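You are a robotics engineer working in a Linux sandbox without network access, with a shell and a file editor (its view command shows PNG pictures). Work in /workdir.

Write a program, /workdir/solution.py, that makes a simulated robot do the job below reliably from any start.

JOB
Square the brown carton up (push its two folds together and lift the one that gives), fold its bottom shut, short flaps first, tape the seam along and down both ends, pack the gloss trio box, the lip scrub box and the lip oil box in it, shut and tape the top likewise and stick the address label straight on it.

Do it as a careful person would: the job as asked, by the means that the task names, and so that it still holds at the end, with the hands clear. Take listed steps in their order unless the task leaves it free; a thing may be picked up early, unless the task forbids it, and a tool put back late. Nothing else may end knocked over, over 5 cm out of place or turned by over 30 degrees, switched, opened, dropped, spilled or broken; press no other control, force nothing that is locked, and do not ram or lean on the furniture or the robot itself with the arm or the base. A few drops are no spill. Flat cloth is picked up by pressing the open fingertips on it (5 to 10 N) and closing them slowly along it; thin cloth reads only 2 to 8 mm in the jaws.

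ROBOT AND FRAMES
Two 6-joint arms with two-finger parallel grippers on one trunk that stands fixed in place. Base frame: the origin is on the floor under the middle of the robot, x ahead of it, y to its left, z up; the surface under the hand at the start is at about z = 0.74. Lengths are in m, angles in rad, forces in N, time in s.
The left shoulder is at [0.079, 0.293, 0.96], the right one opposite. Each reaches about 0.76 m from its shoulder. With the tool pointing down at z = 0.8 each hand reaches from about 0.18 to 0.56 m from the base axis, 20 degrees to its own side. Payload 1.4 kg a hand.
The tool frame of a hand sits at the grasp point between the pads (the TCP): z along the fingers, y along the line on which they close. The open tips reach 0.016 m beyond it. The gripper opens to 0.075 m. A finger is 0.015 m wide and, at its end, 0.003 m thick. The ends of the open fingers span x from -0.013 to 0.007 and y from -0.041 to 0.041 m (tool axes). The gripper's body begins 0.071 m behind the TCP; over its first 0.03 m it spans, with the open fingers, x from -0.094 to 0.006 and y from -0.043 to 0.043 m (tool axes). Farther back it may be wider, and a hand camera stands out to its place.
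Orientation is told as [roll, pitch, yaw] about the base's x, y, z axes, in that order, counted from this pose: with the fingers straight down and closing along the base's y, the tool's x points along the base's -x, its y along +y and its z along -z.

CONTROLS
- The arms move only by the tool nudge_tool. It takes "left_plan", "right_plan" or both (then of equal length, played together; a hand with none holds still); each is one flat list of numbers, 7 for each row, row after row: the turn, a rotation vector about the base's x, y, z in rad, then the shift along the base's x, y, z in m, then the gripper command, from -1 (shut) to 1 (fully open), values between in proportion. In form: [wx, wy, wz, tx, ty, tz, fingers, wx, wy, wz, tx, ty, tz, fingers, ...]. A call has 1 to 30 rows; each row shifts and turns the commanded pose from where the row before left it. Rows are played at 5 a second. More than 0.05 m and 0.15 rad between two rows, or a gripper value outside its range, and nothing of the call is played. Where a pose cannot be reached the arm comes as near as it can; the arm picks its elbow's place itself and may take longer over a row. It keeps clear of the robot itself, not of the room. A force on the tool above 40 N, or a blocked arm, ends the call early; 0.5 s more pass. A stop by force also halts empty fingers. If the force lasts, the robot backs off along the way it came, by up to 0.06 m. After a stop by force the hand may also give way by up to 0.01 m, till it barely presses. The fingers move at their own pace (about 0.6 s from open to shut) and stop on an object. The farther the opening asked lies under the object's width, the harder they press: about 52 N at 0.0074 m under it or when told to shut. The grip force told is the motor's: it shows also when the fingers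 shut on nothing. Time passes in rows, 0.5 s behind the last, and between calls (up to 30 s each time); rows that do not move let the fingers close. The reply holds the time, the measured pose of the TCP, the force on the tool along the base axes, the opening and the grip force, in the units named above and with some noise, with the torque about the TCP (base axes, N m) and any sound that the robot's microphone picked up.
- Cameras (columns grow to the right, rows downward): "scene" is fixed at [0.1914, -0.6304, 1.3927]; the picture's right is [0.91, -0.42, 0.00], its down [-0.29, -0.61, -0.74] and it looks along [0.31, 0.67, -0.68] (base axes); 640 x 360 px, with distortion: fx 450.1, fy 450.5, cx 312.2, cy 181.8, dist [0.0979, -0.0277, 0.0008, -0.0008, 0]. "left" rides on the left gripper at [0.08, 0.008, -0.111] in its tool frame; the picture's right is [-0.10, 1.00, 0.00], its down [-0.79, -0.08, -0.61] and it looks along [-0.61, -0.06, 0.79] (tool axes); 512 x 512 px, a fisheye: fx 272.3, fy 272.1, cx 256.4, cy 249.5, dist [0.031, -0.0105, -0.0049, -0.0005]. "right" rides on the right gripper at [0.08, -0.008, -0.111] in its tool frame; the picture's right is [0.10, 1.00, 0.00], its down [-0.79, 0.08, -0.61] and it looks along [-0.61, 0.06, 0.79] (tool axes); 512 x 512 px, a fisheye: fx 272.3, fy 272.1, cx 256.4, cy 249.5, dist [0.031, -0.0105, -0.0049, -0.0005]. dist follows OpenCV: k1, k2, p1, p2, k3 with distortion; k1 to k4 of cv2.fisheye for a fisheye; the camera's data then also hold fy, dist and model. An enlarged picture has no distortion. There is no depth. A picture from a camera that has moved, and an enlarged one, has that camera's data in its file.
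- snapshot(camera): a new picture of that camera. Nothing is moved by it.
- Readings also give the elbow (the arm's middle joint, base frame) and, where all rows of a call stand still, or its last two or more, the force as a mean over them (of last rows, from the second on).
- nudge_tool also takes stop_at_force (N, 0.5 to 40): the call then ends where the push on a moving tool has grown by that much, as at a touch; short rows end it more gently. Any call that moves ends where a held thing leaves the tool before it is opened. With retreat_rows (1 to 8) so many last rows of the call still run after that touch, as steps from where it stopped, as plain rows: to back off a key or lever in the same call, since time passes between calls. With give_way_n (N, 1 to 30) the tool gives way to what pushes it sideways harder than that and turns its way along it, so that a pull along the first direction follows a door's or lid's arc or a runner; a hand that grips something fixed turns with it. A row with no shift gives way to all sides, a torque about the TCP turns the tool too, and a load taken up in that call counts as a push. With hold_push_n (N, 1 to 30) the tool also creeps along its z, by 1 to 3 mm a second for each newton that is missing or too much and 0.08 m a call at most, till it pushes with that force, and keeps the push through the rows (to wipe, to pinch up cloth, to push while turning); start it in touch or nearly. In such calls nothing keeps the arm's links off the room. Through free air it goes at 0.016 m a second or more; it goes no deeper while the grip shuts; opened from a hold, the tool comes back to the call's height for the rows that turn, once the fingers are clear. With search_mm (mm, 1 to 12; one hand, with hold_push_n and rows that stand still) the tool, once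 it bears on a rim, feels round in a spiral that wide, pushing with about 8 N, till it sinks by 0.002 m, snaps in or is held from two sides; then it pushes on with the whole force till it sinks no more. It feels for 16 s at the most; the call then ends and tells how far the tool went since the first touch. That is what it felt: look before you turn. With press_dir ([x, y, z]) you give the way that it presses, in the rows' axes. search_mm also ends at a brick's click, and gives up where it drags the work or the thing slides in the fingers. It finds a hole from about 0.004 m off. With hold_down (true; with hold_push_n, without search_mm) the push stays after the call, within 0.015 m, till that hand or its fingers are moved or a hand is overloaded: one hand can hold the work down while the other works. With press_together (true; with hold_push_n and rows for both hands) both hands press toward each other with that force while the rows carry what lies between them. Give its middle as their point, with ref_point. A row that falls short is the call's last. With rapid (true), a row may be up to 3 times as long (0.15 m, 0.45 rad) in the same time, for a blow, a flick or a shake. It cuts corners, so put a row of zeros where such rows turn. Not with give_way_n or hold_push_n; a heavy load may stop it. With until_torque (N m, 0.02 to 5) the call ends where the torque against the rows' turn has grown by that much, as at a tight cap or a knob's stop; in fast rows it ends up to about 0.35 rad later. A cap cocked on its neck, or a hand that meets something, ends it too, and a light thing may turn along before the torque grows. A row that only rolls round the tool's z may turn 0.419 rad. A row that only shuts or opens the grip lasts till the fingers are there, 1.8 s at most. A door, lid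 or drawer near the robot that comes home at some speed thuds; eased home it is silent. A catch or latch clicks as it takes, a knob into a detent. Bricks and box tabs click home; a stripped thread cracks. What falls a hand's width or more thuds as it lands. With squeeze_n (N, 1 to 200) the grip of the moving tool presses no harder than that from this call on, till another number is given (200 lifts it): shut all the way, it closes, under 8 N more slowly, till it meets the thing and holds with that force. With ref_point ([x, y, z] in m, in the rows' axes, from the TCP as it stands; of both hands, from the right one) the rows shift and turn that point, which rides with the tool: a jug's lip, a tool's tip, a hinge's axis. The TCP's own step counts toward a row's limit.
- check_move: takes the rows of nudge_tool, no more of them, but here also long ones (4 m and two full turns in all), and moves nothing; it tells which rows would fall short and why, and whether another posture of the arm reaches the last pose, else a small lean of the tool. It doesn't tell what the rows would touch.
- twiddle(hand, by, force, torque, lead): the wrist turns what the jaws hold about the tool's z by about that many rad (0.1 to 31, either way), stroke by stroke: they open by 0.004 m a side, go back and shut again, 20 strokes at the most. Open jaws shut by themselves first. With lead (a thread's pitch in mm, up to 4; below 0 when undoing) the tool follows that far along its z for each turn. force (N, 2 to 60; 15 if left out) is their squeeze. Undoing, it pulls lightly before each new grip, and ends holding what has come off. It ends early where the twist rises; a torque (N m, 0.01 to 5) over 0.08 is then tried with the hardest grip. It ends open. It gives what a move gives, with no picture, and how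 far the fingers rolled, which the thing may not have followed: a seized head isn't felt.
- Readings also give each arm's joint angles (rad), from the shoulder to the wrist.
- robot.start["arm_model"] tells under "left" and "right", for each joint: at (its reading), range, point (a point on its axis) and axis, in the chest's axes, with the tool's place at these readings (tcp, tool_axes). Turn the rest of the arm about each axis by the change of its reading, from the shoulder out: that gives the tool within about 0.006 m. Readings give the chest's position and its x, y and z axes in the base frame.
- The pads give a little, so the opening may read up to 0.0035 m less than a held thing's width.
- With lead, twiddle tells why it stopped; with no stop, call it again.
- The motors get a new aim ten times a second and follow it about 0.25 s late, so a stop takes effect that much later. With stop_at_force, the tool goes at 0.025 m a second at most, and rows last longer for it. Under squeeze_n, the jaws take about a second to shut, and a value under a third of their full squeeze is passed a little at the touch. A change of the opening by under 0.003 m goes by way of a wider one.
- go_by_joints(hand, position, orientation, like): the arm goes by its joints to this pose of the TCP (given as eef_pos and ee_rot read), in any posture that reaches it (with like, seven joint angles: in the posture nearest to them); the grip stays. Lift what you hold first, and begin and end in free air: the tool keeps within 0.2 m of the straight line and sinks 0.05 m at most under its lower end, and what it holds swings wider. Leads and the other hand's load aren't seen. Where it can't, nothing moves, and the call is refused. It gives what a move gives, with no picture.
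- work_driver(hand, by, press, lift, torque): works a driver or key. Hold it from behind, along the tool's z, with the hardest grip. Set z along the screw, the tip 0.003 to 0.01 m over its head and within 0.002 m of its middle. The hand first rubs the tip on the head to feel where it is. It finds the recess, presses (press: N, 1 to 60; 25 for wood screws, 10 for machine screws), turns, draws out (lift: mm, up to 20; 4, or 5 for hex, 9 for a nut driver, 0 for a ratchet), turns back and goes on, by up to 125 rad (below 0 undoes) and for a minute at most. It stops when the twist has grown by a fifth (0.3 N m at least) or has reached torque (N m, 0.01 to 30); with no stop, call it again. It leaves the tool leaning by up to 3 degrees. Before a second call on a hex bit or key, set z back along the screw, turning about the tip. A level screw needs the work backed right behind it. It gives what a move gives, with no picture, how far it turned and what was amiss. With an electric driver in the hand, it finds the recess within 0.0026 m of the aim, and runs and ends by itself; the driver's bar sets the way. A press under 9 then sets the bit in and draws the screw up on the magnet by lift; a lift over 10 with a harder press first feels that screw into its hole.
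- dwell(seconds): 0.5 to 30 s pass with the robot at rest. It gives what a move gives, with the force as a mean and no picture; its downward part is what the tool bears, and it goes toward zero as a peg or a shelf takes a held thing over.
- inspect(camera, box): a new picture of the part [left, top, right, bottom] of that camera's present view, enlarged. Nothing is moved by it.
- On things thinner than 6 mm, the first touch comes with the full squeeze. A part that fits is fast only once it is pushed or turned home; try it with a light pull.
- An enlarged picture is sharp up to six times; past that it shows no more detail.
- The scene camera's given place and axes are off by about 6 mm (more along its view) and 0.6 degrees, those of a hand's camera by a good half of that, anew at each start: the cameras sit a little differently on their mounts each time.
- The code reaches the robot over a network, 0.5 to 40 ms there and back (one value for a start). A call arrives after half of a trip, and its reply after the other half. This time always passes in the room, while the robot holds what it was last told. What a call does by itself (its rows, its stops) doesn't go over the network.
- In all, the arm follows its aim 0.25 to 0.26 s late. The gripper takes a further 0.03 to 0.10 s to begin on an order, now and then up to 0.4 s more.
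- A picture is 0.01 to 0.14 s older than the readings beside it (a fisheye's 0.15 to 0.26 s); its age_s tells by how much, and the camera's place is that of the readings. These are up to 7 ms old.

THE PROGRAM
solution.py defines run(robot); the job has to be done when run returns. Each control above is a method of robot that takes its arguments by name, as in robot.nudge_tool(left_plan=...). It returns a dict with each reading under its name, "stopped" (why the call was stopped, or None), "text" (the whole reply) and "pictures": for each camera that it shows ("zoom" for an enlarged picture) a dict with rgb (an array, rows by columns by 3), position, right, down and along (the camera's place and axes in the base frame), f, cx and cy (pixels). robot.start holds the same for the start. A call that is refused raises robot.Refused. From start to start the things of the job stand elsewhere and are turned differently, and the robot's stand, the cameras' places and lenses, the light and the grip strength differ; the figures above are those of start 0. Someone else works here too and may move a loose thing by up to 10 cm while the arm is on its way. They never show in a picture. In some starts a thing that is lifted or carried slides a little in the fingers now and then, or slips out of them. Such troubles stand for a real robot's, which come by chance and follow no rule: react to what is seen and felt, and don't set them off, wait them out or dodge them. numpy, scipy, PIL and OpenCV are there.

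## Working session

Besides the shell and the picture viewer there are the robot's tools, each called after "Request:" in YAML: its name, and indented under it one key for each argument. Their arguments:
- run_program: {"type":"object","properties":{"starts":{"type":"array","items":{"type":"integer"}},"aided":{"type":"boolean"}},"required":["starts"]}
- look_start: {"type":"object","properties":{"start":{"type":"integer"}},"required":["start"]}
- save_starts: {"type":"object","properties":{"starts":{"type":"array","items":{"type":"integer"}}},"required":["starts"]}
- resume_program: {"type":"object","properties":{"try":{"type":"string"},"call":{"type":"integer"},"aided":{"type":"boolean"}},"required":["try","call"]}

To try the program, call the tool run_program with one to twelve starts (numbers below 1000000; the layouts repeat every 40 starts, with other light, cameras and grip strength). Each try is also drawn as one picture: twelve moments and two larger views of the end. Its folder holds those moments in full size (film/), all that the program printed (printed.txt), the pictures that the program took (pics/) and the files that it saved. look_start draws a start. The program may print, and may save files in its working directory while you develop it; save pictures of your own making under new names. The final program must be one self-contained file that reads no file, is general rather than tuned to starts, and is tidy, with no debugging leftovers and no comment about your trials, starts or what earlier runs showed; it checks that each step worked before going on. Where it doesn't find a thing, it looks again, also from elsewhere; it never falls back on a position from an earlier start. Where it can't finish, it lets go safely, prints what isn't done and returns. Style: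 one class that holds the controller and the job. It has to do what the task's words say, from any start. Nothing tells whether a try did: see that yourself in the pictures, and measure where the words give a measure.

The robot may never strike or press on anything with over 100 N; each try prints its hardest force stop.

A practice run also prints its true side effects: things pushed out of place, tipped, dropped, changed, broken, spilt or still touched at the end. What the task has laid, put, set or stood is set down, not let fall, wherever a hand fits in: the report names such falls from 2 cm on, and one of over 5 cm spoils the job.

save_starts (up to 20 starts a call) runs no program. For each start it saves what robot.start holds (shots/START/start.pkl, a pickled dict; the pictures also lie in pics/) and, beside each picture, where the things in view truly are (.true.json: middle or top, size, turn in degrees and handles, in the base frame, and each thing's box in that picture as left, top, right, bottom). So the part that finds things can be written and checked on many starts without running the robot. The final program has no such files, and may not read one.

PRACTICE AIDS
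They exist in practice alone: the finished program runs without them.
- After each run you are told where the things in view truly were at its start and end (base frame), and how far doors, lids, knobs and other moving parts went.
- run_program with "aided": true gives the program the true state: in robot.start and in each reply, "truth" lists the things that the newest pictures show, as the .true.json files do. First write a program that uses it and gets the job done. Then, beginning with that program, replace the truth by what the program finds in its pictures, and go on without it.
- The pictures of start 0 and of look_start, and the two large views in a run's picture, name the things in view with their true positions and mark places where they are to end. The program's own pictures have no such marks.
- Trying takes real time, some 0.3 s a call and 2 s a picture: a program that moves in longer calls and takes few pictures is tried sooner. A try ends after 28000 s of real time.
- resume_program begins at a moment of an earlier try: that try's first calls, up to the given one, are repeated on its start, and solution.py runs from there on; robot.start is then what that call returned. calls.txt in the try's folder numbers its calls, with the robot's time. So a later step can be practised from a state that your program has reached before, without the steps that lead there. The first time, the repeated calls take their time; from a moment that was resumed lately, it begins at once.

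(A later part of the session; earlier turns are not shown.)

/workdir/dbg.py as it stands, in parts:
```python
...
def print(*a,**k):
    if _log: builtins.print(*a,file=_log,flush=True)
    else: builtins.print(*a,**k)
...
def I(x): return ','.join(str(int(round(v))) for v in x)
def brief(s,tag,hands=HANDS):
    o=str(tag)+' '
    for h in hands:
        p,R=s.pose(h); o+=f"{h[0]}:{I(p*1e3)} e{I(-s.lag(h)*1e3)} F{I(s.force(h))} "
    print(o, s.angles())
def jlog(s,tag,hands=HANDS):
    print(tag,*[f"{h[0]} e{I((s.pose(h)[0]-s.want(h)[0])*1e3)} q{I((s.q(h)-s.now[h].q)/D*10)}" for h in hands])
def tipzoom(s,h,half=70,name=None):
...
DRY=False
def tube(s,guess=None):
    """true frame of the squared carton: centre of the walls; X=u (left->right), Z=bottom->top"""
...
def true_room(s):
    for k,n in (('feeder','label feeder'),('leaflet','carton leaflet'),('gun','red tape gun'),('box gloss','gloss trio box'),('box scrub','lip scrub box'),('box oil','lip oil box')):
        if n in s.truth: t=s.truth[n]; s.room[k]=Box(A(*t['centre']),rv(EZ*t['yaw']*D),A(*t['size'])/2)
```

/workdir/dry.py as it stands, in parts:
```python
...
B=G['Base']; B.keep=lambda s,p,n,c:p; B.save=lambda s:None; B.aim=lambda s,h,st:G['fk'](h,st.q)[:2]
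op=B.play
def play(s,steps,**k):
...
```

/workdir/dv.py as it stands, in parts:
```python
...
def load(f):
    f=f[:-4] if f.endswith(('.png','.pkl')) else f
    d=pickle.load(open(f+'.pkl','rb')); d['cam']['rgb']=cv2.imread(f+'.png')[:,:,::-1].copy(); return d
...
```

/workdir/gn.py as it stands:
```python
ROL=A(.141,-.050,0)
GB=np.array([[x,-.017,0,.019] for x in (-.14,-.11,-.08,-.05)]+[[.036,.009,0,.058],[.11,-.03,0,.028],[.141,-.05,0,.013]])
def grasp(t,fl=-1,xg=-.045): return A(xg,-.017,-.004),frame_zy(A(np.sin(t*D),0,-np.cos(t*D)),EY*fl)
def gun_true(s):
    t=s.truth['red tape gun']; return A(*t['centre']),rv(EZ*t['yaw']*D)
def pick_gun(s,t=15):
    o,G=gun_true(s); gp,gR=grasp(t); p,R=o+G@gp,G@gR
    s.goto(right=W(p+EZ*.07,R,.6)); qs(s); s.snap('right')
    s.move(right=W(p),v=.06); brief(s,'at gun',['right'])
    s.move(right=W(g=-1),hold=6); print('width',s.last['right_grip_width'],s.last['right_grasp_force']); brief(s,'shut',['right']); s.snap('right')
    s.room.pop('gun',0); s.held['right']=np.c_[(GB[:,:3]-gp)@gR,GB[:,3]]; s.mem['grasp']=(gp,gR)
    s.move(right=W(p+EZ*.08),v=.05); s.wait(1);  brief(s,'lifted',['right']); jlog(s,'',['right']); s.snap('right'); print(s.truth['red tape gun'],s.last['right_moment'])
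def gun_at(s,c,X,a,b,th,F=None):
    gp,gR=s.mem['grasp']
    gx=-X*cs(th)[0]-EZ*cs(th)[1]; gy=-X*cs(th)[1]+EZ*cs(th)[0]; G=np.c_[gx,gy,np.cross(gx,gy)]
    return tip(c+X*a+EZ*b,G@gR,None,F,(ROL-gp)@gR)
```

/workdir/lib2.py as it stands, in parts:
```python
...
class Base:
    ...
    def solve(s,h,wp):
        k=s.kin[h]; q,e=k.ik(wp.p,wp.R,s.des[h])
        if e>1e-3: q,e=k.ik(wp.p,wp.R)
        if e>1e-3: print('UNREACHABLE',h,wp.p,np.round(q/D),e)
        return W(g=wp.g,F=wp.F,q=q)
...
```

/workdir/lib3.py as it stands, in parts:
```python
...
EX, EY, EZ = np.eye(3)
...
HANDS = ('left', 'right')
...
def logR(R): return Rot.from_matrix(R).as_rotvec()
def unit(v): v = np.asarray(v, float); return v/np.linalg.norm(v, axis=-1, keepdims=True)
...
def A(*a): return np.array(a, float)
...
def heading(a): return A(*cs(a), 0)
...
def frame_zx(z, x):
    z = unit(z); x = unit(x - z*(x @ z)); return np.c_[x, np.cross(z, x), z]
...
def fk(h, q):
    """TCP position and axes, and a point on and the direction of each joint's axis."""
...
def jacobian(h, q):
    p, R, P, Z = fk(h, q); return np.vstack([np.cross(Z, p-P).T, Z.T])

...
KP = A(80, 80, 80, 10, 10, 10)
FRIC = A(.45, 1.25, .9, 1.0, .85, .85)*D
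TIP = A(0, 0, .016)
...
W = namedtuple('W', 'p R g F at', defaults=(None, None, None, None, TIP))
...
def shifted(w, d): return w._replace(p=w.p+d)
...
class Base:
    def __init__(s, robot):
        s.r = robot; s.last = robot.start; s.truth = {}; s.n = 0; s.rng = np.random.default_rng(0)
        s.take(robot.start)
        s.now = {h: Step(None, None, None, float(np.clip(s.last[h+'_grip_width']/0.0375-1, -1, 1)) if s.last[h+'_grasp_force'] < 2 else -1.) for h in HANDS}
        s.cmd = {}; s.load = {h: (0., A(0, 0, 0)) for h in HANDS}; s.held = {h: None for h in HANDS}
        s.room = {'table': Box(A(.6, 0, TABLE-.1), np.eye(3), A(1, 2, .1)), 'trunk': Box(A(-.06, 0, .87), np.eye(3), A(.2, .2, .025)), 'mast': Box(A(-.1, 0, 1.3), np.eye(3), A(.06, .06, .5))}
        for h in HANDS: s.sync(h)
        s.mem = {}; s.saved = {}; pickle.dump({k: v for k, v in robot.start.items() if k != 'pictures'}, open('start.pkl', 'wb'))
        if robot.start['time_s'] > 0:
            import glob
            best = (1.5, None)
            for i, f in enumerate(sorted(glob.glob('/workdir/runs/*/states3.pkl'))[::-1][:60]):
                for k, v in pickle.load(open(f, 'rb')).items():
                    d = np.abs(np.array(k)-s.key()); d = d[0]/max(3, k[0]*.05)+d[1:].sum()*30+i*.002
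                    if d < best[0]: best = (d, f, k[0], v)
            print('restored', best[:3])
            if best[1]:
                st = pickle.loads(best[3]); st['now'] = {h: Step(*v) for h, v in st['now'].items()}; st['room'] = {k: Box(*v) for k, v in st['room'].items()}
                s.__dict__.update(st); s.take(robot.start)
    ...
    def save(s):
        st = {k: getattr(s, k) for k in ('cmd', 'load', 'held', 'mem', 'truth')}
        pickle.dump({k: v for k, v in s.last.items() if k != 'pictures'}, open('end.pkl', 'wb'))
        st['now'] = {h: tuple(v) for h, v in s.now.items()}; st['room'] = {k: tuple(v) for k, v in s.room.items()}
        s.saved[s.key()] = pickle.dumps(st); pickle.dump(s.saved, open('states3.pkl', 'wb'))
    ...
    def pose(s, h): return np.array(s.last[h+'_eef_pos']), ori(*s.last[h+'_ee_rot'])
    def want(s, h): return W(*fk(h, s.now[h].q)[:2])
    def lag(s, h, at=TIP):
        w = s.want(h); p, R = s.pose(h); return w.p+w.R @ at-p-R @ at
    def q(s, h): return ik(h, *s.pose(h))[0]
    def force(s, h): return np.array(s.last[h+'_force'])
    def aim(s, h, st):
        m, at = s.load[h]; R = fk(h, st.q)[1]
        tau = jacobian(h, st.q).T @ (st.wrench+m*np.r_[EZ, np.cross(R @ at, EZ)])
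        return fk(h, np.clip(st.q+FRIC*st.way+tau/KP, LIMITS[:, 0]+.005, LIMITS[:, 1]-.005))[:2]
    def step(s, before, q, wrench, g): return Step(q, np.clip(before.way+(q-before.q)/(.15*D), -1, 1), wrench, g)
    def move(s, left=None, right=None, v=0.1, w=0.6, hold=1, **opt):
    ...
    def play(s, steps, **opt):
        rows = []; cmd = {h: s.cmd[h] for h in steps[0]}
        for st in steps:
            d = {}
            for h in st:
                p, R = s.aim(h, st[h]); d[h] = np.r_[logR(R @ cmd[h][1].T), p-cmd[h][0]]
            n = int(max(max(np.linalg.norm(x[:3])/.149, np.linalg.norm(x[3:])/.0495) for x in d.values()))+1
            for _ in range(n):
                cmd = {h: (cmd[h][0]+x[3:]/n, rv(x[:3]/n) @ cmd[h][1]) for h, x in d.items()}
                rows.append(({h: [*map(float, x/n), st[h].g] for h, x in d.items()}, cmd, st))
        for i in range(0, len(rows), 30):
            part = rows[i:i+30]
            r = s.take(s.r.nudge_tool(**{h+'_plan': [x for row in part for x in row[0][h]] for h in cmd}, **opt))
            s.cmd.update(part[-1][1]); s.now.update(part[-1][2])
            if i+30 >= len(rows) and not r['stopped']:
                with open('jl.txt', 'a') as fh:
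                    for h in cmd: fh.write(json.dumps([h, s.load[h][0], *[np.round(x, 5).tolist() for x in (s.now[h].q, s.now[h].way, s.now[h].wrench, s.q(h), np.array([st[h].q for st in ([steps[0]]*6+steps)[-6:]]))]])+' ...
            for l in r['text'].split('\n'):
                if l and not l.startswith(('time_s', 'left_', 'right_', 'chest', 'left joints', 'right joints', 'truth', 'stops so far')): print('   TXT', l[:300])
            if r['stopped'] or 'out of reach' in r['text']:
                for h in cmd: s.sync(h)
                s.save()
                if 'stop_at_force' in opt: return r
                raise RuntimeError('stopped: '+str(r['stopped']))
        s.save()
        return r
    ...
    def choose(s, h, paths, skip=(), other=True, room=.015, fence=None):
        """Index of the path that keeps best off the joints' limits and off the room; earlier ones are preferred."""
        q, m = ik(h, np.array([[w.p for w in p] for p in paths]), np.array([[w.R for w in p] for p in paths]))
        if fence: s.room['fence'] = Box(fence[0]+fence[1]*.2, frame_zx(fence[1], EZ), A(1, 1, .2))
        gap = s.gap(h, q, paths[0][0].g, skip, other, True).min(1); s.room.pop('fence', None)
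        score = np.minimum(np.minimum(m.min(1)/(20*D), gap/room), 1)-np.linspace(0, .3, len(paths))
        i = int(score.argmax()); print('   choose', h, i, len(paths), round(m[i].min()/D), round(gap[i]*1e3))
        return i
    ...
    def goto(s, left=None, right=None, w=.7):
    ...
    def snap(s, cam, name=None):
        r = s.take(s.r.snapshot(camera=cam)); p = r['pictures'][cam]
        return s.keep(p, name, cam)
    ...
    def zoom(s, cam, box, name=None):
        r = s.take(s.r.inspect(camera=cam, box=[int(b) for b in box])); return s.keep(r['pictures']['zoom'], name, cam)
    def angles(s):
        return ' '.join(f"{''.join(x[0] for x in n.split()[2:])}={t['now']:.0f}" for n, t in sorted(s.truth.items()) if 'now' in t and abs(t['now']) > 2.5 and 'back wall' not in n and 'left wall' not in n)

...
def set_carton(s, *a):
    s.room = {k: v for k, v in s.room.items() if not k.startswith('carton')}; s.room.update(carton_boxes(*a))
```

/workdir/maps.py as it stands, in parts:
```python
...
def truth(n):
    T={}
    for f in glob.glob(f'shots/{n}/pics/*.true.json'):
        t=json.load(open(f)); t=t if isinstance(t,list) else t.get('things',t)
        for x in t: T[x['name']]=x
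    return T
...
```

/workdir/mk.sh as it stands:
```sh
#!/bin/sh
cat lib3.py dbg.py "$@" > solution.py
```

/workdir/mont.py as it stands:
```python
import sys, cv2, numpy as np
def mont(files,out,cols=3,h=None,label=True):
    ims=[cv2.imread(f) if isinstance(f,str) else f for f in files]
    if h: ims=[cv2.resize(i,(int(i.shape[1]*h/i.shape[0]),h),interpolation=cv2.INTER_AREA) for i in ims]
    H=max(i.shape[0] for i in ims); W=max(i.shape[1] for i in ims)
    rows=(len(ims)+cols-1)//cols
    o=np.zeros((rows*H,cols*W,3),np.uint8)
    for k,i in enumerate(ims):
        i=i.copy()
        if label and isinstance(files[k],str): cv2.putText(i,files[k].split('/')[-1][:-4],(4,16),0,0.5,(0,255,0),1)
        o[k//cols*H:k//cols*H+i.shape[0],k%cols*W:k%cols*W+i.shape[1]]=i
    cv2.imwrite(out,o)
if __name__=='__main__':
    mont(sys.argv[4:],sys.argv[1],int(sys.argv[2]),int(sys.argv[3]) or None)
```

View /workdir/v/m.png

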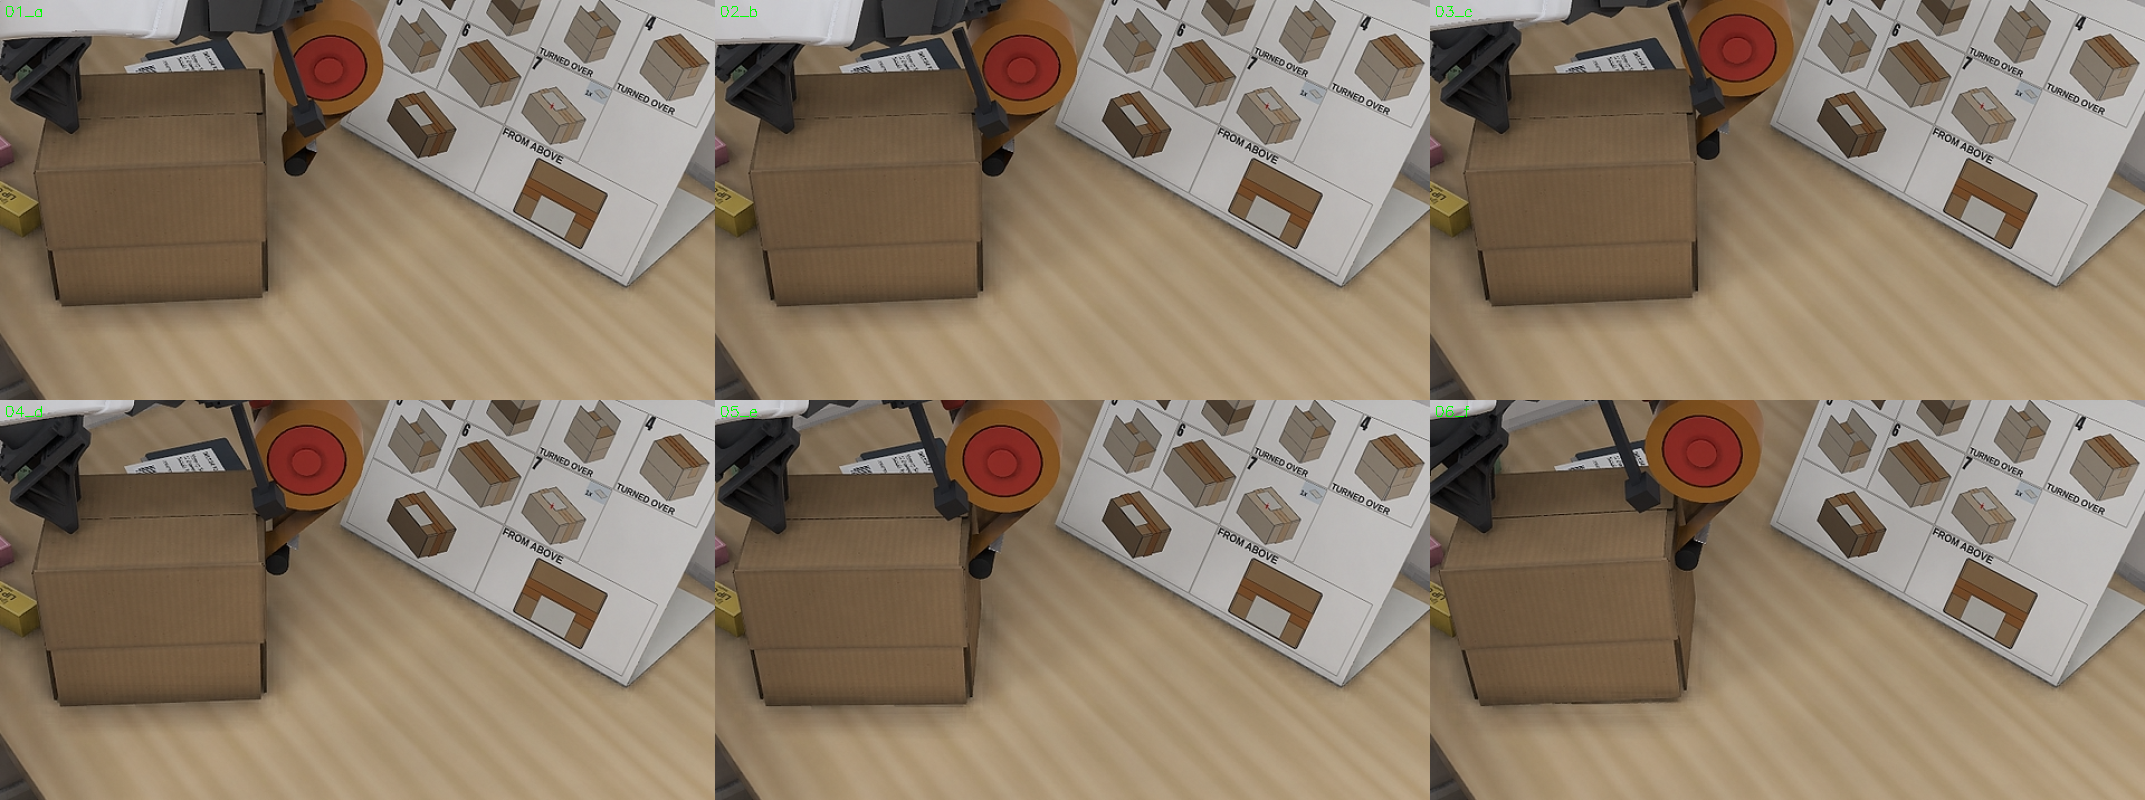

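```bash
cd /workdir
python3 - <<'E'
s=open('lib3.py').read()
s=s.replace("s.cmd = {}; s.load","s.cmd = {}; s.bias = {h: np.zeros(6) for h in HANDS}; s.load")
s=s.replace("for k in ('cmd', 'load',","for k in ('cmd', 'bias', 'load',")
s=s.replace("np.clip(st.q+FRIC*st.way+tau/KP","np.clip(st.q+s.bias[h]+FRIC*st.way+tau/KP")
s=s.replace("    def step(s, before","""    def trim(s, h, free=(), at=TIP, gain=.7):
        \"\"\"Makes up for what the joints trail by, but not for a trail of the point `at` along the directions `free`.\"\"\"
        st = s.now[h]; e = st.q-s.q(h)
        if len(free):
            J = jacobian(h, st.q); N = np.array(free) @ (J[:3]+np.cross(J[3:].T, fk(h, st.q)[1] @ at).T)
            e = e-(N/KP).T @ np.linalg.solve((N/KP) @ N.T, N @ e)
        s.bias[h] = np.clip(s.bias[h]+gain*e, -8*D*A(.5, .5, .5, 1.5, 1.5, 1.5), 8*D*A(.5, .5, .5, 1.5, 1.5, 1.5))
        s.now[h] = st._replace(way=np.clip(st.way+e/(.4*D), -1, 1))
    def step(s, before""")
s=s.replace("[h, s.load[h][0], *[np.round(x, 5).tolist() for x in (","[h, s.load[h][0], *[np.round(x, 5).tolist() for x in (s.bias[h], ")
open('lib3.py','w').write(s)
s=open('dbg.py').read()
s=s.replace('q{I((s.q(h)-s.now[h].q)/D*10)}','q{I((s.q(h)-s.now[h].q)/D*10)} b{I(s.bias[h]/D*10)}')
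open('dbg.py','w').write(s)
s=open('dry.py').read()
s=s.replace("op=B.play","B.trim=lambda *a,**k:None\nop=B.play"); open('dry.py','w').write(s)
E
cat > e13.py <<'E'
def views(s,tag):
    s.zoom('scene',[230,90,460,250],tag)
    print(tag,'gun',s.truth['red tape gun']['centre'],[ {k:v for k,v in t.items() if k!='box'} for n,t in s.truth.items() if 'tape' in n and 'gun' not in n])
def run(robot):
    s=Base(robot); true_room(s); s.room.pop('gun',0)
    off=pickle.load(open('/workdir/v/off.pkl','rb'))
    if not DRY:
        for h in HANDS: s.cmd[h]=(s.cmd[h][0]+off[h][0],s.cmd[h][1]@off[h][1])
    c,R=tube(s,(A(.44,-.04,.87),heading(-30))); u=R[:,0]*np.sign(-R[1,0]); c[2]=.923; X=-u; B=np.c_[X,np.cross(EZ,X),EZ]
    gp,gR=grasp(15); gp=gp+A(-.005,0,.012); s.mem['grasp']=(gp,gR); s.load['right']=(4.5,(A(.03,0,0)-gp)@gR); at=(ROL-gp)@gR
    L=s.want('left'); L=W(L.p+A(-.015,.01,0),L.R); s.mem['L']=tuple(L)
    def go(a,b,th,n=None,Fn=0,Ft=0*EZ):
        F=Ft+(0 if n is None else n*Fn)
        s.move(right=gun_at(s,c,X,a,b,th,F),left=L._replace(F=-X*(F@X)-16*EZ),v=.04,w=.3)
        print(I((a*1e3,b*1e3,th)),'lag',I(s.lag('right',at)@B*1e3),'rot',I(logR(s.pose('right')[1]@s.want('right').R.T)@B/D),'b',I(s.bias['right']/D*10),'F',I(s.force('right')@B),s.angles())
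        s.trim('right',[] if n is None else [n],at)
    for a in (-.16,-.15,-.14,-.13): go(a,-.04,72)
    go(-.125,-.04,72,X,5); views(s,'a')
    for b in (-.03,-.02,-.01,0): go(-.125,b,72,X,4,EZ*2)
    views(s,'b'); tube(s,(c,u))
    go(-.125,.012,72,X,1,EZ*2); go(-.122,.022,72,None,0,EZ*2); go(-.11,.02,72,None,0,X*1.5+EZ); views(s,'c')
    for a in (-.1,-.085,-.07): go(a,.012,75,-EZ,5,X*2)
    views(s,'d')
    for a in (-.05,-.03,-.01): go(a,.012,78,-EZ,5,X*2)
    views(s,'e'); tube(s,(c,u)); s.snap('left')
E
./mk.sh gn.py e13.py; python3 dry.py runs/034_start26/end.pkl | grep -v "lag\|gun \["
```

```text
restored (np.float64(0.002), '/workdir/runs/034_start26/states3.pkl', 195.2)
      ! right {'carton': -7} 47
      ! right {'carton': -12} 48
      ! right {'carton': -11} 48
      ! right {'carton': -7} 48
      ! right {'carton': -7} 48
      ! right {'carton': -7} 48
      ! right {'carton': 0} 48
ok 18 calls 25 s
```

Request:
resume_program:
  try: "034_start26"
  call: 81
  aided: true

```text
start 26: the program ran to its end; ended at 220 s after 24 calls; force stops 0; side effects: parcel back bottom is still touched; parcel front bottom is still touched; tape gun is still touched; picture: runs/036_start26/film.png
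truly, at the start (base frame, m): brown carton middle [0.428, -0.116, 0.742], turned -101.0 degrees; gloss trio box middle [0.338, 0.254, 0.753], turned 96.0 degrees; brown carton inside top [0.384, -0.107, 0.823], turned -101.0 degrees; lip scrub box middle [0.483, 0.357, 0.76], turned -58.0 degrees; lip oil box middle [0.317, 0.119, 0.756], turned 109.0 degrees; address label middle [0.579, 0.162, 0.815], turned -103.0 degrees; brown carton left bottom flap middle [0.348, -0.07, 0.748], turned to 0.0 degrees (shut 90.0, open 0.0); brown carton front bottom flap middle [0.338, -0.099, 0.742], turned to 0.0 degrees (shut 90.0, open 0.0); brown carton left wall middle [0.434, -0.086, 0.748], turned to 2.0 degrees (shut 90.0, open 0.0); brown carton back bottom flap middle [0.308, -0.256, 0.751], turned to 0.0 degrees (shut 90.0, open 0.0); brown carton back wall middle [0.398, -0.273, 0.751], turned to 178.0 degrees (shut 90.0, open 0.0); brown carton right bottom flap middle [0.307, -0.286, 0.745], turned to -0.0 degrees (shut 90.0, open 0.0); brown carton left top flap middle [0.52, -0.103, 0.748], turned to 0.0 degrees (shut 90.0, open 0.0); brown carton front top flap middle [0.518, -0.133, 0.742], turned to 0.0 degrees (shut 90.0, open 0.0); brown carton right wall middle [0.392, -0.303, 0.745], turned to 2.0 degrees (shut 90.0, open 0.0); label feeder middle [0.604, 0.156, 0.777], turned -103.0 degrees
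truly, at the end (base frame, m): brown carton middle [0.398, -0.109, 0.871], turned -30.0 degrees; gloss trio box middle [0.338, 0.254, 0.753], turned 96.0 degrees; brown carton inside top [0.44, -0.038, 0.916], turned -30.0 degrees; lip scrub box middle [0.483, 0.357, 0.76], turned -58.0 degrees; lip oil box middle [0.317, 0.119, 0.756], turned 109.0 degrees; address label middle [0.579, 0.162, 0.815], turned -103.0 degrees; brown carton left bottom flap middle [0.38, -0.005, 0.918], turned to 90.3 degrees (shut 90.0, open 0.0); brown carton left wall middle [0.346, 0.017, 0.871], turned to 87.6 degrees (shut 90.0, open 0.0); red tape gun middle [0.462, -0.052, 1.084], turned -26.0 degrees; brown carton front bottom flap middle [0.419, -0.074, 0.922], turned to 90.3 degrees (shut 90.0, open 0.0); brown carton back bottom flap middle [0.466, -0.006, 0.922], turned to 90.3 degrees (shut 90.0, open 0.0); brown carton back wall middle [0.487, 0.029, 0.871], turned to 92.4 degrees (shut 90.0, open 0.0); brown carton left top flap middle [0.346, 0.017, 0.784], turned to -0.0 degrees (shut 90.0, open 0.0); brown carton right bottom flap middle [0.504, -0.075, 0.918], turned to 90.0 degrees (shut 90.0, open 0.0); brown carton front top flap middle [0.398, -0.109, 0.78], turned to -0.5 degrees (shut 90.0, open 0.0); brown carton back top flap middle [0.486, 0.028, 0.78], turned to 1.7 degrees (shut 90.0, open 0.0)
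truly, parts that move: brown carton left bottom flap turns from 90 (shut) to 0 (open) degrees: 0 at the start, 0 to 90.3 on the way, 90.3 at the end; brown carton front bottom flap turns from 90 (shut) to 0 (open) degrees: 0 at the start, 0 to 90.3 on the way, 90.3 at the end; brown carton left wall turns from 90 (shut) to 0 (open) degrees: 2 at the start, 2 to 87.6 on the way, 87.6 at the end; brown carton back bottom flap turns from 90 (shut) to 0 (open) degrees: 0 at the start, 0 to 90.3 on the way, 90.3 at the end; brown carton back wall turns from 90 (shut) to 0 (open) degrees: 178 at the start, 92.4 to 178 on the way, 92.4 at the end; brown carton right bottom flap turns from 90 (shut) to 0 (open) degrees: -0 at the start, -0 to 90 on the way, 90 at the end; brown carton left top flap turns from 90 (shut) to 0 (open) degrees: 0 at the start, 0 to 0 on the way, -0 at the end; brown carton front top flap turns from 90 (shut) to 0 (open) degrees: 0 at the start, -0.5 to 0.1 on the way, -0.5 at the end
```

```bash
cd /workdir; R=$(ls -d runs/* | tail -1); cat $R/log.txt; tail -1 $R/calls.txt; python3 mont.py v/m.png 3 350 $R/0[1-6]*.png
```

```text
restored (np.float64(0.1124918032786841), '/workdir/runs/034_start26/states3.pkl', 195.2)
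   tube 10 442,-41,871 u 86,-52,0 w 0,0,-100 res 3.4
-160,-40,72 lag -1,0,3 rot 0,0,0 b 0,0,0,0,0,0 F -5,-6,-2 bbf=90 fbf=90 lbf=90 rbf=90 rw=88
-150,-40,72 lag 2,0,0 rot 0,0,0 b 0,-4,4,-5,1,1 F -6,-3,-2 bbf=90 fbf=90 lbf=90 rbf=90 rw=88
-140,-40,72 lag 1,-1,1 rot 0,0,0 b 1,-7,9,-9,3,3 F -5,-4,-3 bbf=90 fbf=90 lbf=90 rbf=90 rw=88
-130,-40,72 lag 4,0,-1 rot 0,0,0 b 2,-6,7,-8,2,2 F -6,-4,-2 bbf=90 fbf=90 lbf=90 rbf=90 rw=88
-125,-40,72 lag 3,1,0 rot 0,0,-1 b 3,-6,7,-5,-1,3 F -12,-4,-2 bbf=90 fbf=90 lbf=90 rbf=90 rw=88
a gun [0.554, -0.109, 1.034] []
   TXT heard: rip
-125,-30,72 lag 5,7,-13 rot -2,2,0 b 3,-8,7,-2,-4,-4 F -4,0,-8 bbf=90 fbf=90 lbf=90 rbf=90 rw=88
-125,-20,72 lag 6,5,-11 rot -1,2,0 b 0,1,1,11,-2,-4 F -1,1,-8 bbf=90 fbf=90 lbf=90 rbf=90 rw=88
-125,-10,72 lag 1,6,-14 rot -1,1,1 b -2,7,-2,17,0,-2 F 0,1,-6 bbf=90 fbf=90 lbf=90 rbf=90 rw=88
-125,0,72 lag -9,7,-10 rot -1,-1,2 b -3,12,3,20,5,-2 F 3,2,-6 bbf=90 fbf=90 lbf=90 rbf=90 rw=88
b gun [0.544, -0.098, 1.085] []
   tube 10 442,-41,870 u 85,-52,0 w 0,0,-100 res 3.1
-125,12,72 lag 4,-1,5 rot 0,0,0 b -2,15,9,24,14,-7 F 5,4,-6 bbf=90 fbf=90 lbf=90 rbf=90 rw=88
-122,22,72 lag 12,-1,2 rot 0,1,-1 b -1,10,7,25,16,-6 F -1,1,-6 bbf=90 fbf=90 lbf=90 rbf=90 rw=88
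-110,20,72 lag -10,-1,7 rot 1,-2,0 b 1,5,12,26,8,0 F -5,-3,-1 bbf=90 fbf=90 lbf=90 rbf=90 rw=88
c gun [0.533, -0.093, 1.086] []
   TXT heard: rip
-100,12,75 lag -6,0,3 rot 0,-1,1 b -1,0,14,19,9,-9 F -1,0,5 bbf=90 fbf=90 lbf=90 rbf=90 rw=88
-85,12,75 lag -7,-2,2 rot 0,-1,0 b -1,0,14,20,18,-9 F -5,-3,5 bbf=90 fbf=90 lbf=90 rbf=90 rw=88
   TXT heard: rip
-70,12,75 lag -4,-5,3 rot 1,-1,0 b -2,1,13,18,19,-12 F -4,-2,5 bbf=90 fbf=90 lbf=90 rbf=90 rw=88
d gun [0.505, -0.081, 1.085] []
   TXT heard: rip
-50,12,78 lag -4,-3,3 rot 0,0,0 b -1,5,10,16,21,-12 F -3,-3,5 bbf=90 fbf=90 lbf=90 rbf=90 rw=88
   TXT heard: rip
-30,12,78 lag -1,-3,2 rot 1,0,0 b -2,8,7,15,21,-12 F -4,-3,6 bbf=90 fbf=90 lbf=90 rbf=90 rw=88
   TXT heard: rip
-10,12,78 lag -2,-2,2 rot 0,0,0 b -3,8,9,11,17,-12 F -5,-3,7 bbf=90 fbf=90 lbf=90 rbf=90 rw=88
e gun [0.462, -0.052, 1.084] []
   tube 10 442,-40,870 u 85,-52,0 w 0,0,-100 res 2.9
105 220.1 s snapshot
```

View /workdir/v/m.png

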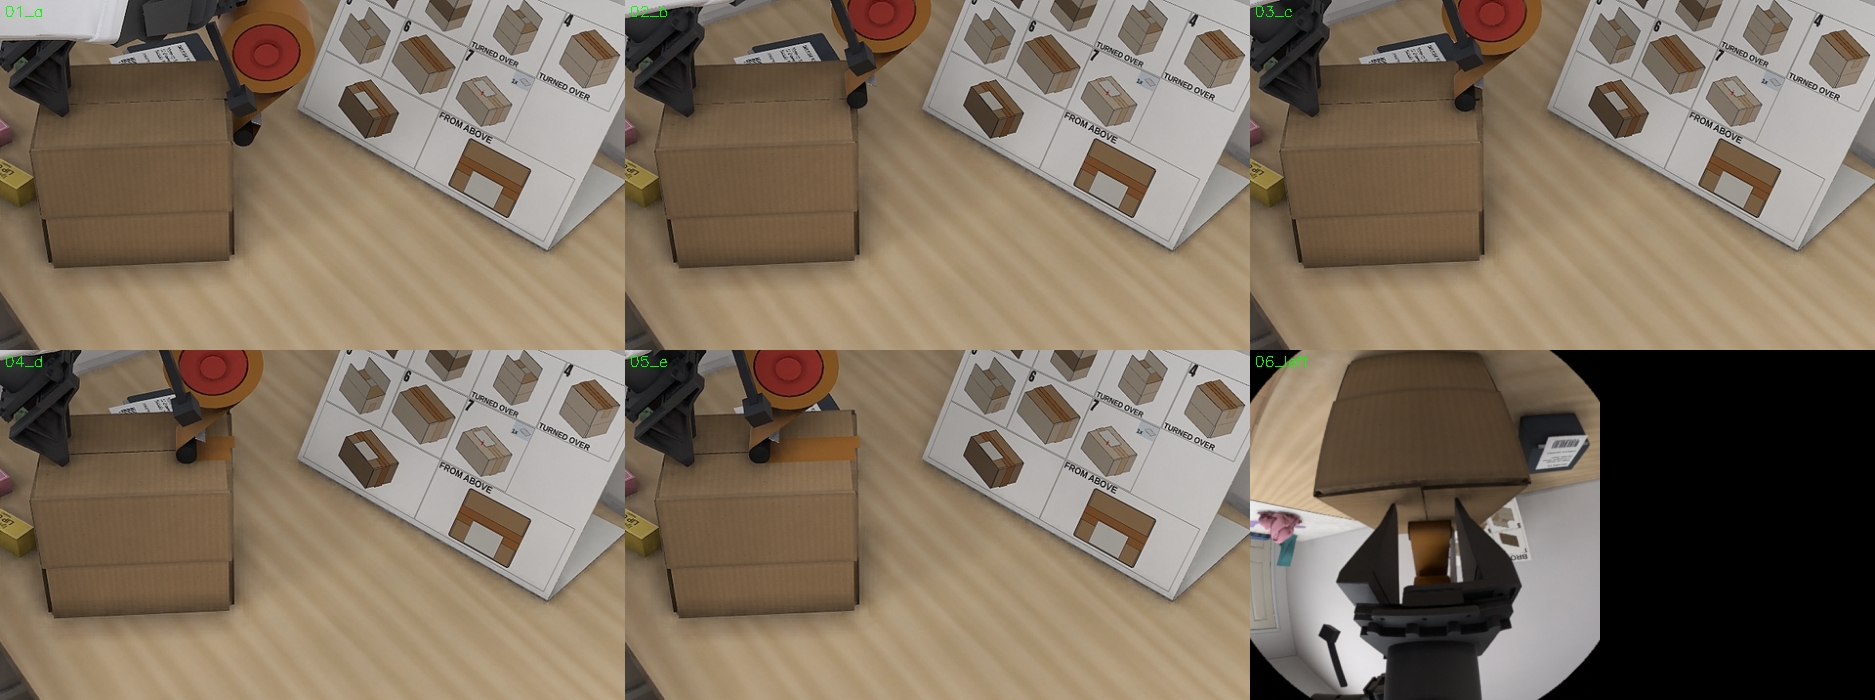

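```bash
cd /workdir; cat > e14.py <<'E'
def views(s,tag):
    s.zoom('scene',[200,100,400,250],tag)
    s.zoom('left',[100,60,412,372],tag)
    print(tag,'gun',s.truth['red tape gun']['centre'],[ {k:v for k,v in t.items() if k!='box'} for n,t in s.truth.items() if 'tape' in n and 'gun' not in n])
def look_pose(h,target,dirn,dist,up):
    k=1 if h=='left' else -1
    R=frame_zx(dirn,up)@frame_zx(A(-.3,0,1),EX).T
    return W(target-unit(dirn)*dist-R@A(.08,.008*k,-.111),R,1)
def run(robot):
    s=Base(robot); true_room(s); s.room.pop('gun',0)
    c,R=tube(s,(A(.44,-.04,.87),heading(-30))); u=R[:,0]*np.sign(-R[1,0]); c[2]=.923; X=-u; B=np.c_[X,np.cross(EZ,X),EZ]
    gp,gR=s.mem['grasp']; at=(ROL-gp)@gR; set_carton(s,c,u,.923,(None,None))
    L=s.want('left')
    s.move(left=[L,shifted(L,EZ*.03+X*.03)],v=.05); brief(s,'off')
    C=[look_pose('left',c+X*.11,A(d,-1,-e),.3,heading(a)) for d in (.2,0) for e in (.8,1.2) for a in range(0,360,30)]
    s.goto(left=C[s.choose('left',[[x] for x in C])]); views(s,'off'); brief(s,'off')
    def go(a,b,th,n=None,Fn=0,Ft=0*EZ):
        F=Ft+(0 if n is None else n*Fn)
        s.move(right=gun_at(s,c,X,a,b,th,F),v=.04,w=.3)
        print(I((a*1e3,b*1e3,th)),'lag',I(s.lag('right',at)@B*1e3),'rot',I(logR(s.pose('right')[1]@s.want('right').R.T)@B/D),'b',I(s.bias['right']/D*10),'F',I(s.force('right')@B),s.angles())
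        s.trim('right',[] if n is None else [n],at)
    for a,th in ((.01,70),(.03,62),(.05,54),(.07,47),(.09,42),(.105,40)): go(a,.012,th,-EZ,5,X*1.5)
    views(s,'a'); tube(s,(c,u))
    go(.115,.012,40,None,0,X); go(.13,.01,40,None,0,X); go(.13,-.005,40,None,0,-EZ); views(s,'b'); tube(s,(c,u))
    for b in (-.015,-.03,-.045): go(.125,b,40,-X,1,-EZ)
    views(s,'c'); tube(s,(c,u))
    for th in (50,60,70): go(.125+(th-50)*.0004,-.045,th,-X,1,-EZ)
    views(s,'d'); tube(s,(c,u))
E
./mk.sh gn.py e14.py; python3 dry.py runs/036_start26/end.pkl | grep -v "lag\|gun \["
```

```text
restored (np.float64(0.0), '/workdir/runs/036_start26/states3.pkl', 220.0)
   choose left 2 48 35 102
      ! right {'arm': -10} 43
      ! right {'arm': -9} 43
      ! right {'arm': -9} 43
      ! right {'arm': -8} 44
      ! right {'arm': -9} 42
      ! right {'arm': -10} 40
      ! right {'carton': -1, 'arm': -9} 37
      ! right {'carton': -2, 'arm': -4} 35
      ! right {'carton': -9, 'arm': -10} 36
      ! right {'carton': -12, 'arm': -10} 39
      ! right {'carton': -15} 41
ok 17 calls 30 s
```

Request:
resume_program:
  try: "036_start26"
  call: 105
  aided: true

```text
start 26: the program ran to its end; ended at 252 s after 27 calls; force stops 0; side effects: tape gun is still touched; picture: runs/037_start26/film.png
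truly, at the start (base frame, m): brown carton middle [0.428, -0.116, 0.742], turned -101.0 degrees; gloss trio box middle [0.338, 0.254, 0.753], turned 96.0 degrees; brown carton inside top [0.384, -0.107, 0.823], turned -101.0 degrees; lip scrub box middle [0.483, 0.357, 0.76], turned -58.0 degrees; lip oil box middle [0.317, 0.119, 0.756], turned 109.0 degrees; address label middle [0.579, 0.162, 0.815], turned -103.0 degrees; brown carton left bottom flap middle [0.348, -0.07, 0.748], turned to 0.0 degrees (shut 90.0, open 0.0); brown carton front bottom flap middle [0.338, -0.099, 0.742], turned to 0.0 degrees (shut 90.0, open 0.0); brown carton left wall middle [0.434, -0.086, 0.748], turned to 2.0 degrees (shut 90.0, open 0.0); brown carton back bottom flap middle [0.308, -0.256, 0.751], turned to 0.0 degrees (shut 90.0, open 0.0); brown carton back wall middle [0.398, -0.273, 0.751], turned to 178.0 degrees (shut 90.0, open 0.0); brown carton right bottom flap middle [0.307, -0.286, 0.745], turned to -0.0 degrees (shut 90.0, open 0.0); brown carton left top flap middle [0.52, -0.103, 0.748], turned to 0.0 degrees (shut 90.0, open 0.0); brown carton front top flap middle [0.518, -0.133, 0.742], turned to 0.0 degrees (shut 90.0, open 0.0); brown carton right wall middle [0.392, -0.303, 0.745], turned to 2.0 degrees (shut 90.0, open 0.0); label feeder middle [0.604, 0.156, 0.777], turned -103.0 degrees
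truly, at the end (base frame, m): brown carton middle [0.403, -0.113, 0.871], turned -30.0 degrees; brown carton inside top [0.444, -0.043, 0.916], turned -30.0 degrees; lip scrub box middle [0.483, 0.357, 0.76], turned -58.0 degrees; lip oil box middle [0.317, 0.119, 0.756], turned 109.0 degrees; address label middle [0.579, 0.162, 0.815], turned -103.0 degrees; red tape gun middle [0.281, 0.04, 0.969], turned -56.0 degrees; brown carton left bottom flap middle [0.384, -0.01, 0.918], turned to 90.2 degrees (shut 90.0, open 0.0); brown carton left wall middle [0.35, 0.012, 0.871], turned to 87.6 degrees (shut 90.0, open 0.0); brown carton front bottom flap middle [0.423, -0.078, 0.922], turned to 90.3 degrees (shut 90.0, open 0.0); brown carton back bottom flap middle [0.47, -0.01, 0.922], turned to 90.1 degrees (shut 90.0, open 0.0); brown carton left top flap middle [0.35, 0.012, 0.784], turned to -0.0 degrees (shut 90.0, open 0.0); brown carton back wall middle [0.49, 0.025, 0.871], turned to 92.4 degrees (shut 90.0, open 0.0); brown carton right bottom flap middle [0.509, -0.079, 0.918], turned to 90.0 degrees (shut 90.0, open 0.0); brown carton front top flap middle [0.403, -0.113, 0.78], turned to 0.3 degrees (shut 90.0, open 0.0); brown carton back top flap middle [0.49, 0.024, 0.78], turned to 0.8 degrees (shut 90.0, open 0.0); brown carton right wall middle [0.543, -0.1, 0.871], turned to 87.6 degrees (shut 90.0, open 0.0)
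truly, parts that move: brown carton left bottom flap turns from 90 (shut) to 0 (open) degrees: 0 at the start, 0 to 90.3 on the way, 90.2 at the end; brown carton front bottom flap turns from 90 (shut) to 0 (open) degrees: 0 at the start, 0 to 90.3 on the way, 90.3 at the end; brown carton left wall turns from 90 (shut) to 0 (open) degrees: 2 at the start, 2 to 87.6 on the way, 87.6 at the end; brown carton back bottom flap turns from 90 (shut) to 0 (open) degrees: 0 at the start, 0 to 90.3 on the way, 90.1 at the end; brown carton back wall turns from 90 (shut) to 0 (open) degrees: 178 at the start, 92.4 to 178 on the way, 92.4 at the end; brown carton right bottom flap turns from 90 (shut) to 0 (open) degrees: -0 at the start, -0 to 90 on the way, 90 at the end; brown carton left top flap turns from 90 (shut) to 0 (open) degrees: 0 at the start, 0 to 0 on the way, -0 at the end; brown carton front top flap turns from 90 (shut) to 0 (open) degrees: 0 at the start, -0.5 to 0.3 on the way, 0.3 at the end
```

```bash
cd /workdir; R=$(ls -d runs/* | tail -1); cat $R/log.txt; tail -1 $R/calls.txt; python3 mont.py v/m.png 5 300 $R/?[13579]_*.png $R/?[24680]_*.png
```

```text
restored (np.float64(0.0), '/workdir/runs/036_start26/states3.pkl', 220.0)
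   tube 10 442,-40,870 u 85,-52,0 w 0,0,-100 res 3.0
off l:342,18,969 e2,-1,0 F4,-3,1 r:439,-49,1126 e-1,0,-2 F6,0,5  bbf=90 fbf=90 lbf=90 rbf=90 rw=88
   choose left 2 48 34 102
off gun [0.462, -0.051, 1.084] []
off l:285,130,1048 e1,0,4 F1,-1,3 r:438,-49,1126 e-2,0,-2 F5,1,6  bbf=90 fbf=90 lbf=90 rbf=90 rw=88
   TXT heard: rip
10,12,70 lag -2,-1,1 rot 0,0,0 b -3,8,9,11,17,-12 F -3,-3,4 bbf=90 fbf=90 lbf=90 rbf=90 rw=88
   TXT heard: rip
30,12,62 lag 2,0,1 rot 0,1,0 b -3,9,8,11,19,-12 F -1,-3,6 bbf=90 fbf=90 lbf=90 rbf=90 rw=88
   TXT heard: rip
50,12,54 lag 0,0,-1 rot 0,0,0 b -4,9,6,14,16,-9 F -1,-3,5 bbf=90 fbf=90 lbf=90 rbf=90 rw=88
70,12,47 lag 7,0,-2 rot -1,0,-2 b -4,11,6,13,19,-8 F -2,0,5 bbf=90 fbf=90 lbf=90 rbf=90 rw=88
90,12,42 lag 24,-17,-4 rot -2,-1,-7 b -2,4,8,19,5,-9 F -9,-1,5 bbf=90 fbf=90 lbf=90 rbf=90 rw=88
105,12,40 lag 29,-22,-5 rot -1,0,-8 b 10,5,7,19,-32,-23 F -13,3,4 bbf=90 fbf=90 lbf=90 rbf=90 rw=88
a gun [0.305, 0.027, 1.068] []
   tube 10 442,-41,870 u 85,-52,0 w 0,0,-100 res 2.7
115,12,40 lag 26,-14,-14 rot -2,1,-6 b 23,9,6,14,-71,-35 F -16,5,-1 bbf=90 fbf=90 lbf=90 rbf=90 rw=88
130,10,40 lag 25,-10,-18 rot -2,2,-5 b 32,17,2,25,-103,-26 F -18,7,0 bbf=90 fbf=90 lbf=90 rbf=90 rw=88
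130,-5,40 lag 18,-4,-21 rot -3,1,-4 b 40,24,2,35,-120,-11 F -15,3,7 bbf=90 fbf=90 lbf=90 rbf=90 rw=88
b gun [0.278, 0.054, 1.065] []
   tube 10 442,-41,870 u 85,-52,0 w 0,0,-100 res 3.1
125,-15,40 lag 11,1,-24 rot -4,0,-4 b 40,29,8,49,-120,2 F -12,4,8 bbf=90 fbf=90 lbf=90 rbf=90 rw=88
125,-30,40 lag 5,9,-23 rot -5,-1,-3 b 38,33,16,72,-120,7 F -12,3,10 bbf=90 fbf=90 lbf=90 rbf=90 rw=88
125,-45,40 lag -1,15,-24 rot -6,-2,-2 b 39,37,23,101,-120,10 F -11,1,12 bbf=90 fbf=90 lbf=90 rbf=90 rw=88
c gun [0.276, 0.067, 1.034] []
   tube 10 445,-44,870 u 85,-52,0 w 0,0,-100 res 2.7
   TXT heard: snap
125,-45,50 lag -22,16,-8 rot -2,-1,3 b 40,40,30,120,-120,13 F -6,-1,5 bbf=90 fbf=90 lbf=90 rbf=90 rw=88
129,-45,60 lag -32,-8,27 rot 4,-3,4 b 35,40,31,120,-120,28 F -4,-1,2 bbf=90 fbf=90 lbf=90 rbf=90 rw=88
133,-45,70 lag -50,-44,54 rot 10,-5,8 b 32,29,26,103,-116,32 F -2,0,-5 bbf=90 fbf=90 lbf=90 rbf=90 rw=88
d gun [0.281, 0.04, 0.969] []
   tube 10 446,-45,870 u 86,-52,0 w 0,0,-100 res 2.9
132 251.6 s inspect
```

View /workdir/v/m.png

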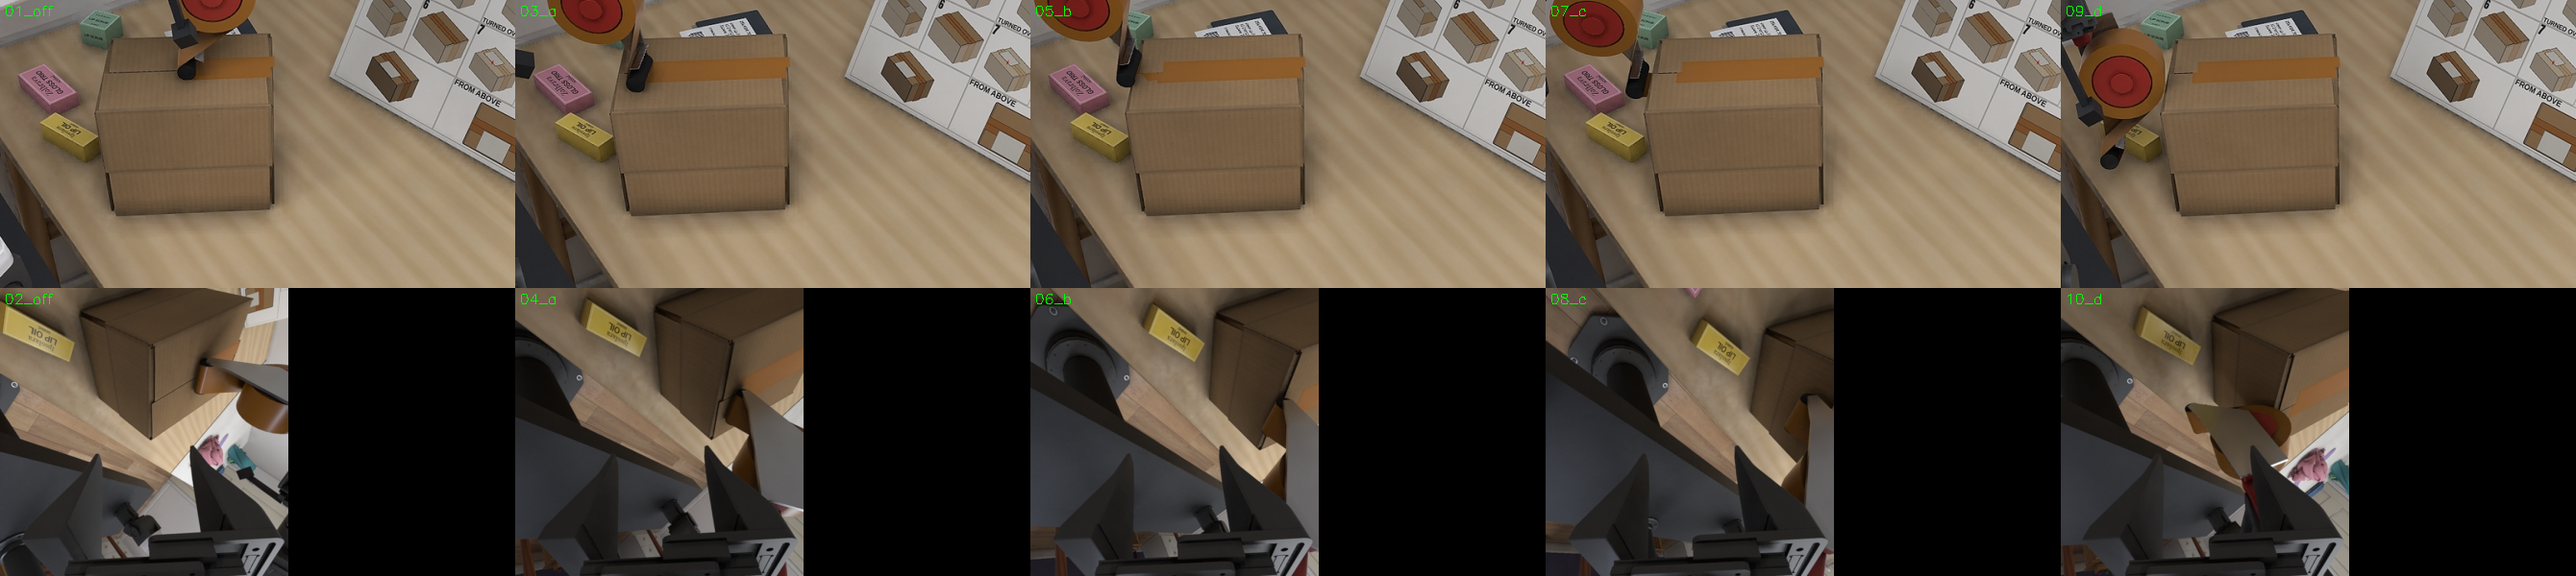

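```bash
cd /workdir; R=$(ls -d runs/* | tail -1); python3 - <<E
import cv2,numpy as np
a=[cv2.imread('$R/'+n+'.png') for n in ('05_b','07_c','09_d')]
print(a[0].shape)
b=[cv2.resize(x[20:200,90:360],None,fx=2.2,fy=2.2,interpolation=cv2.INTER_CUBIC) for x in a]
cv2.imwrite('v/m.png',np.hstack(b))
E
```

```text
(358, 640, 3)
```

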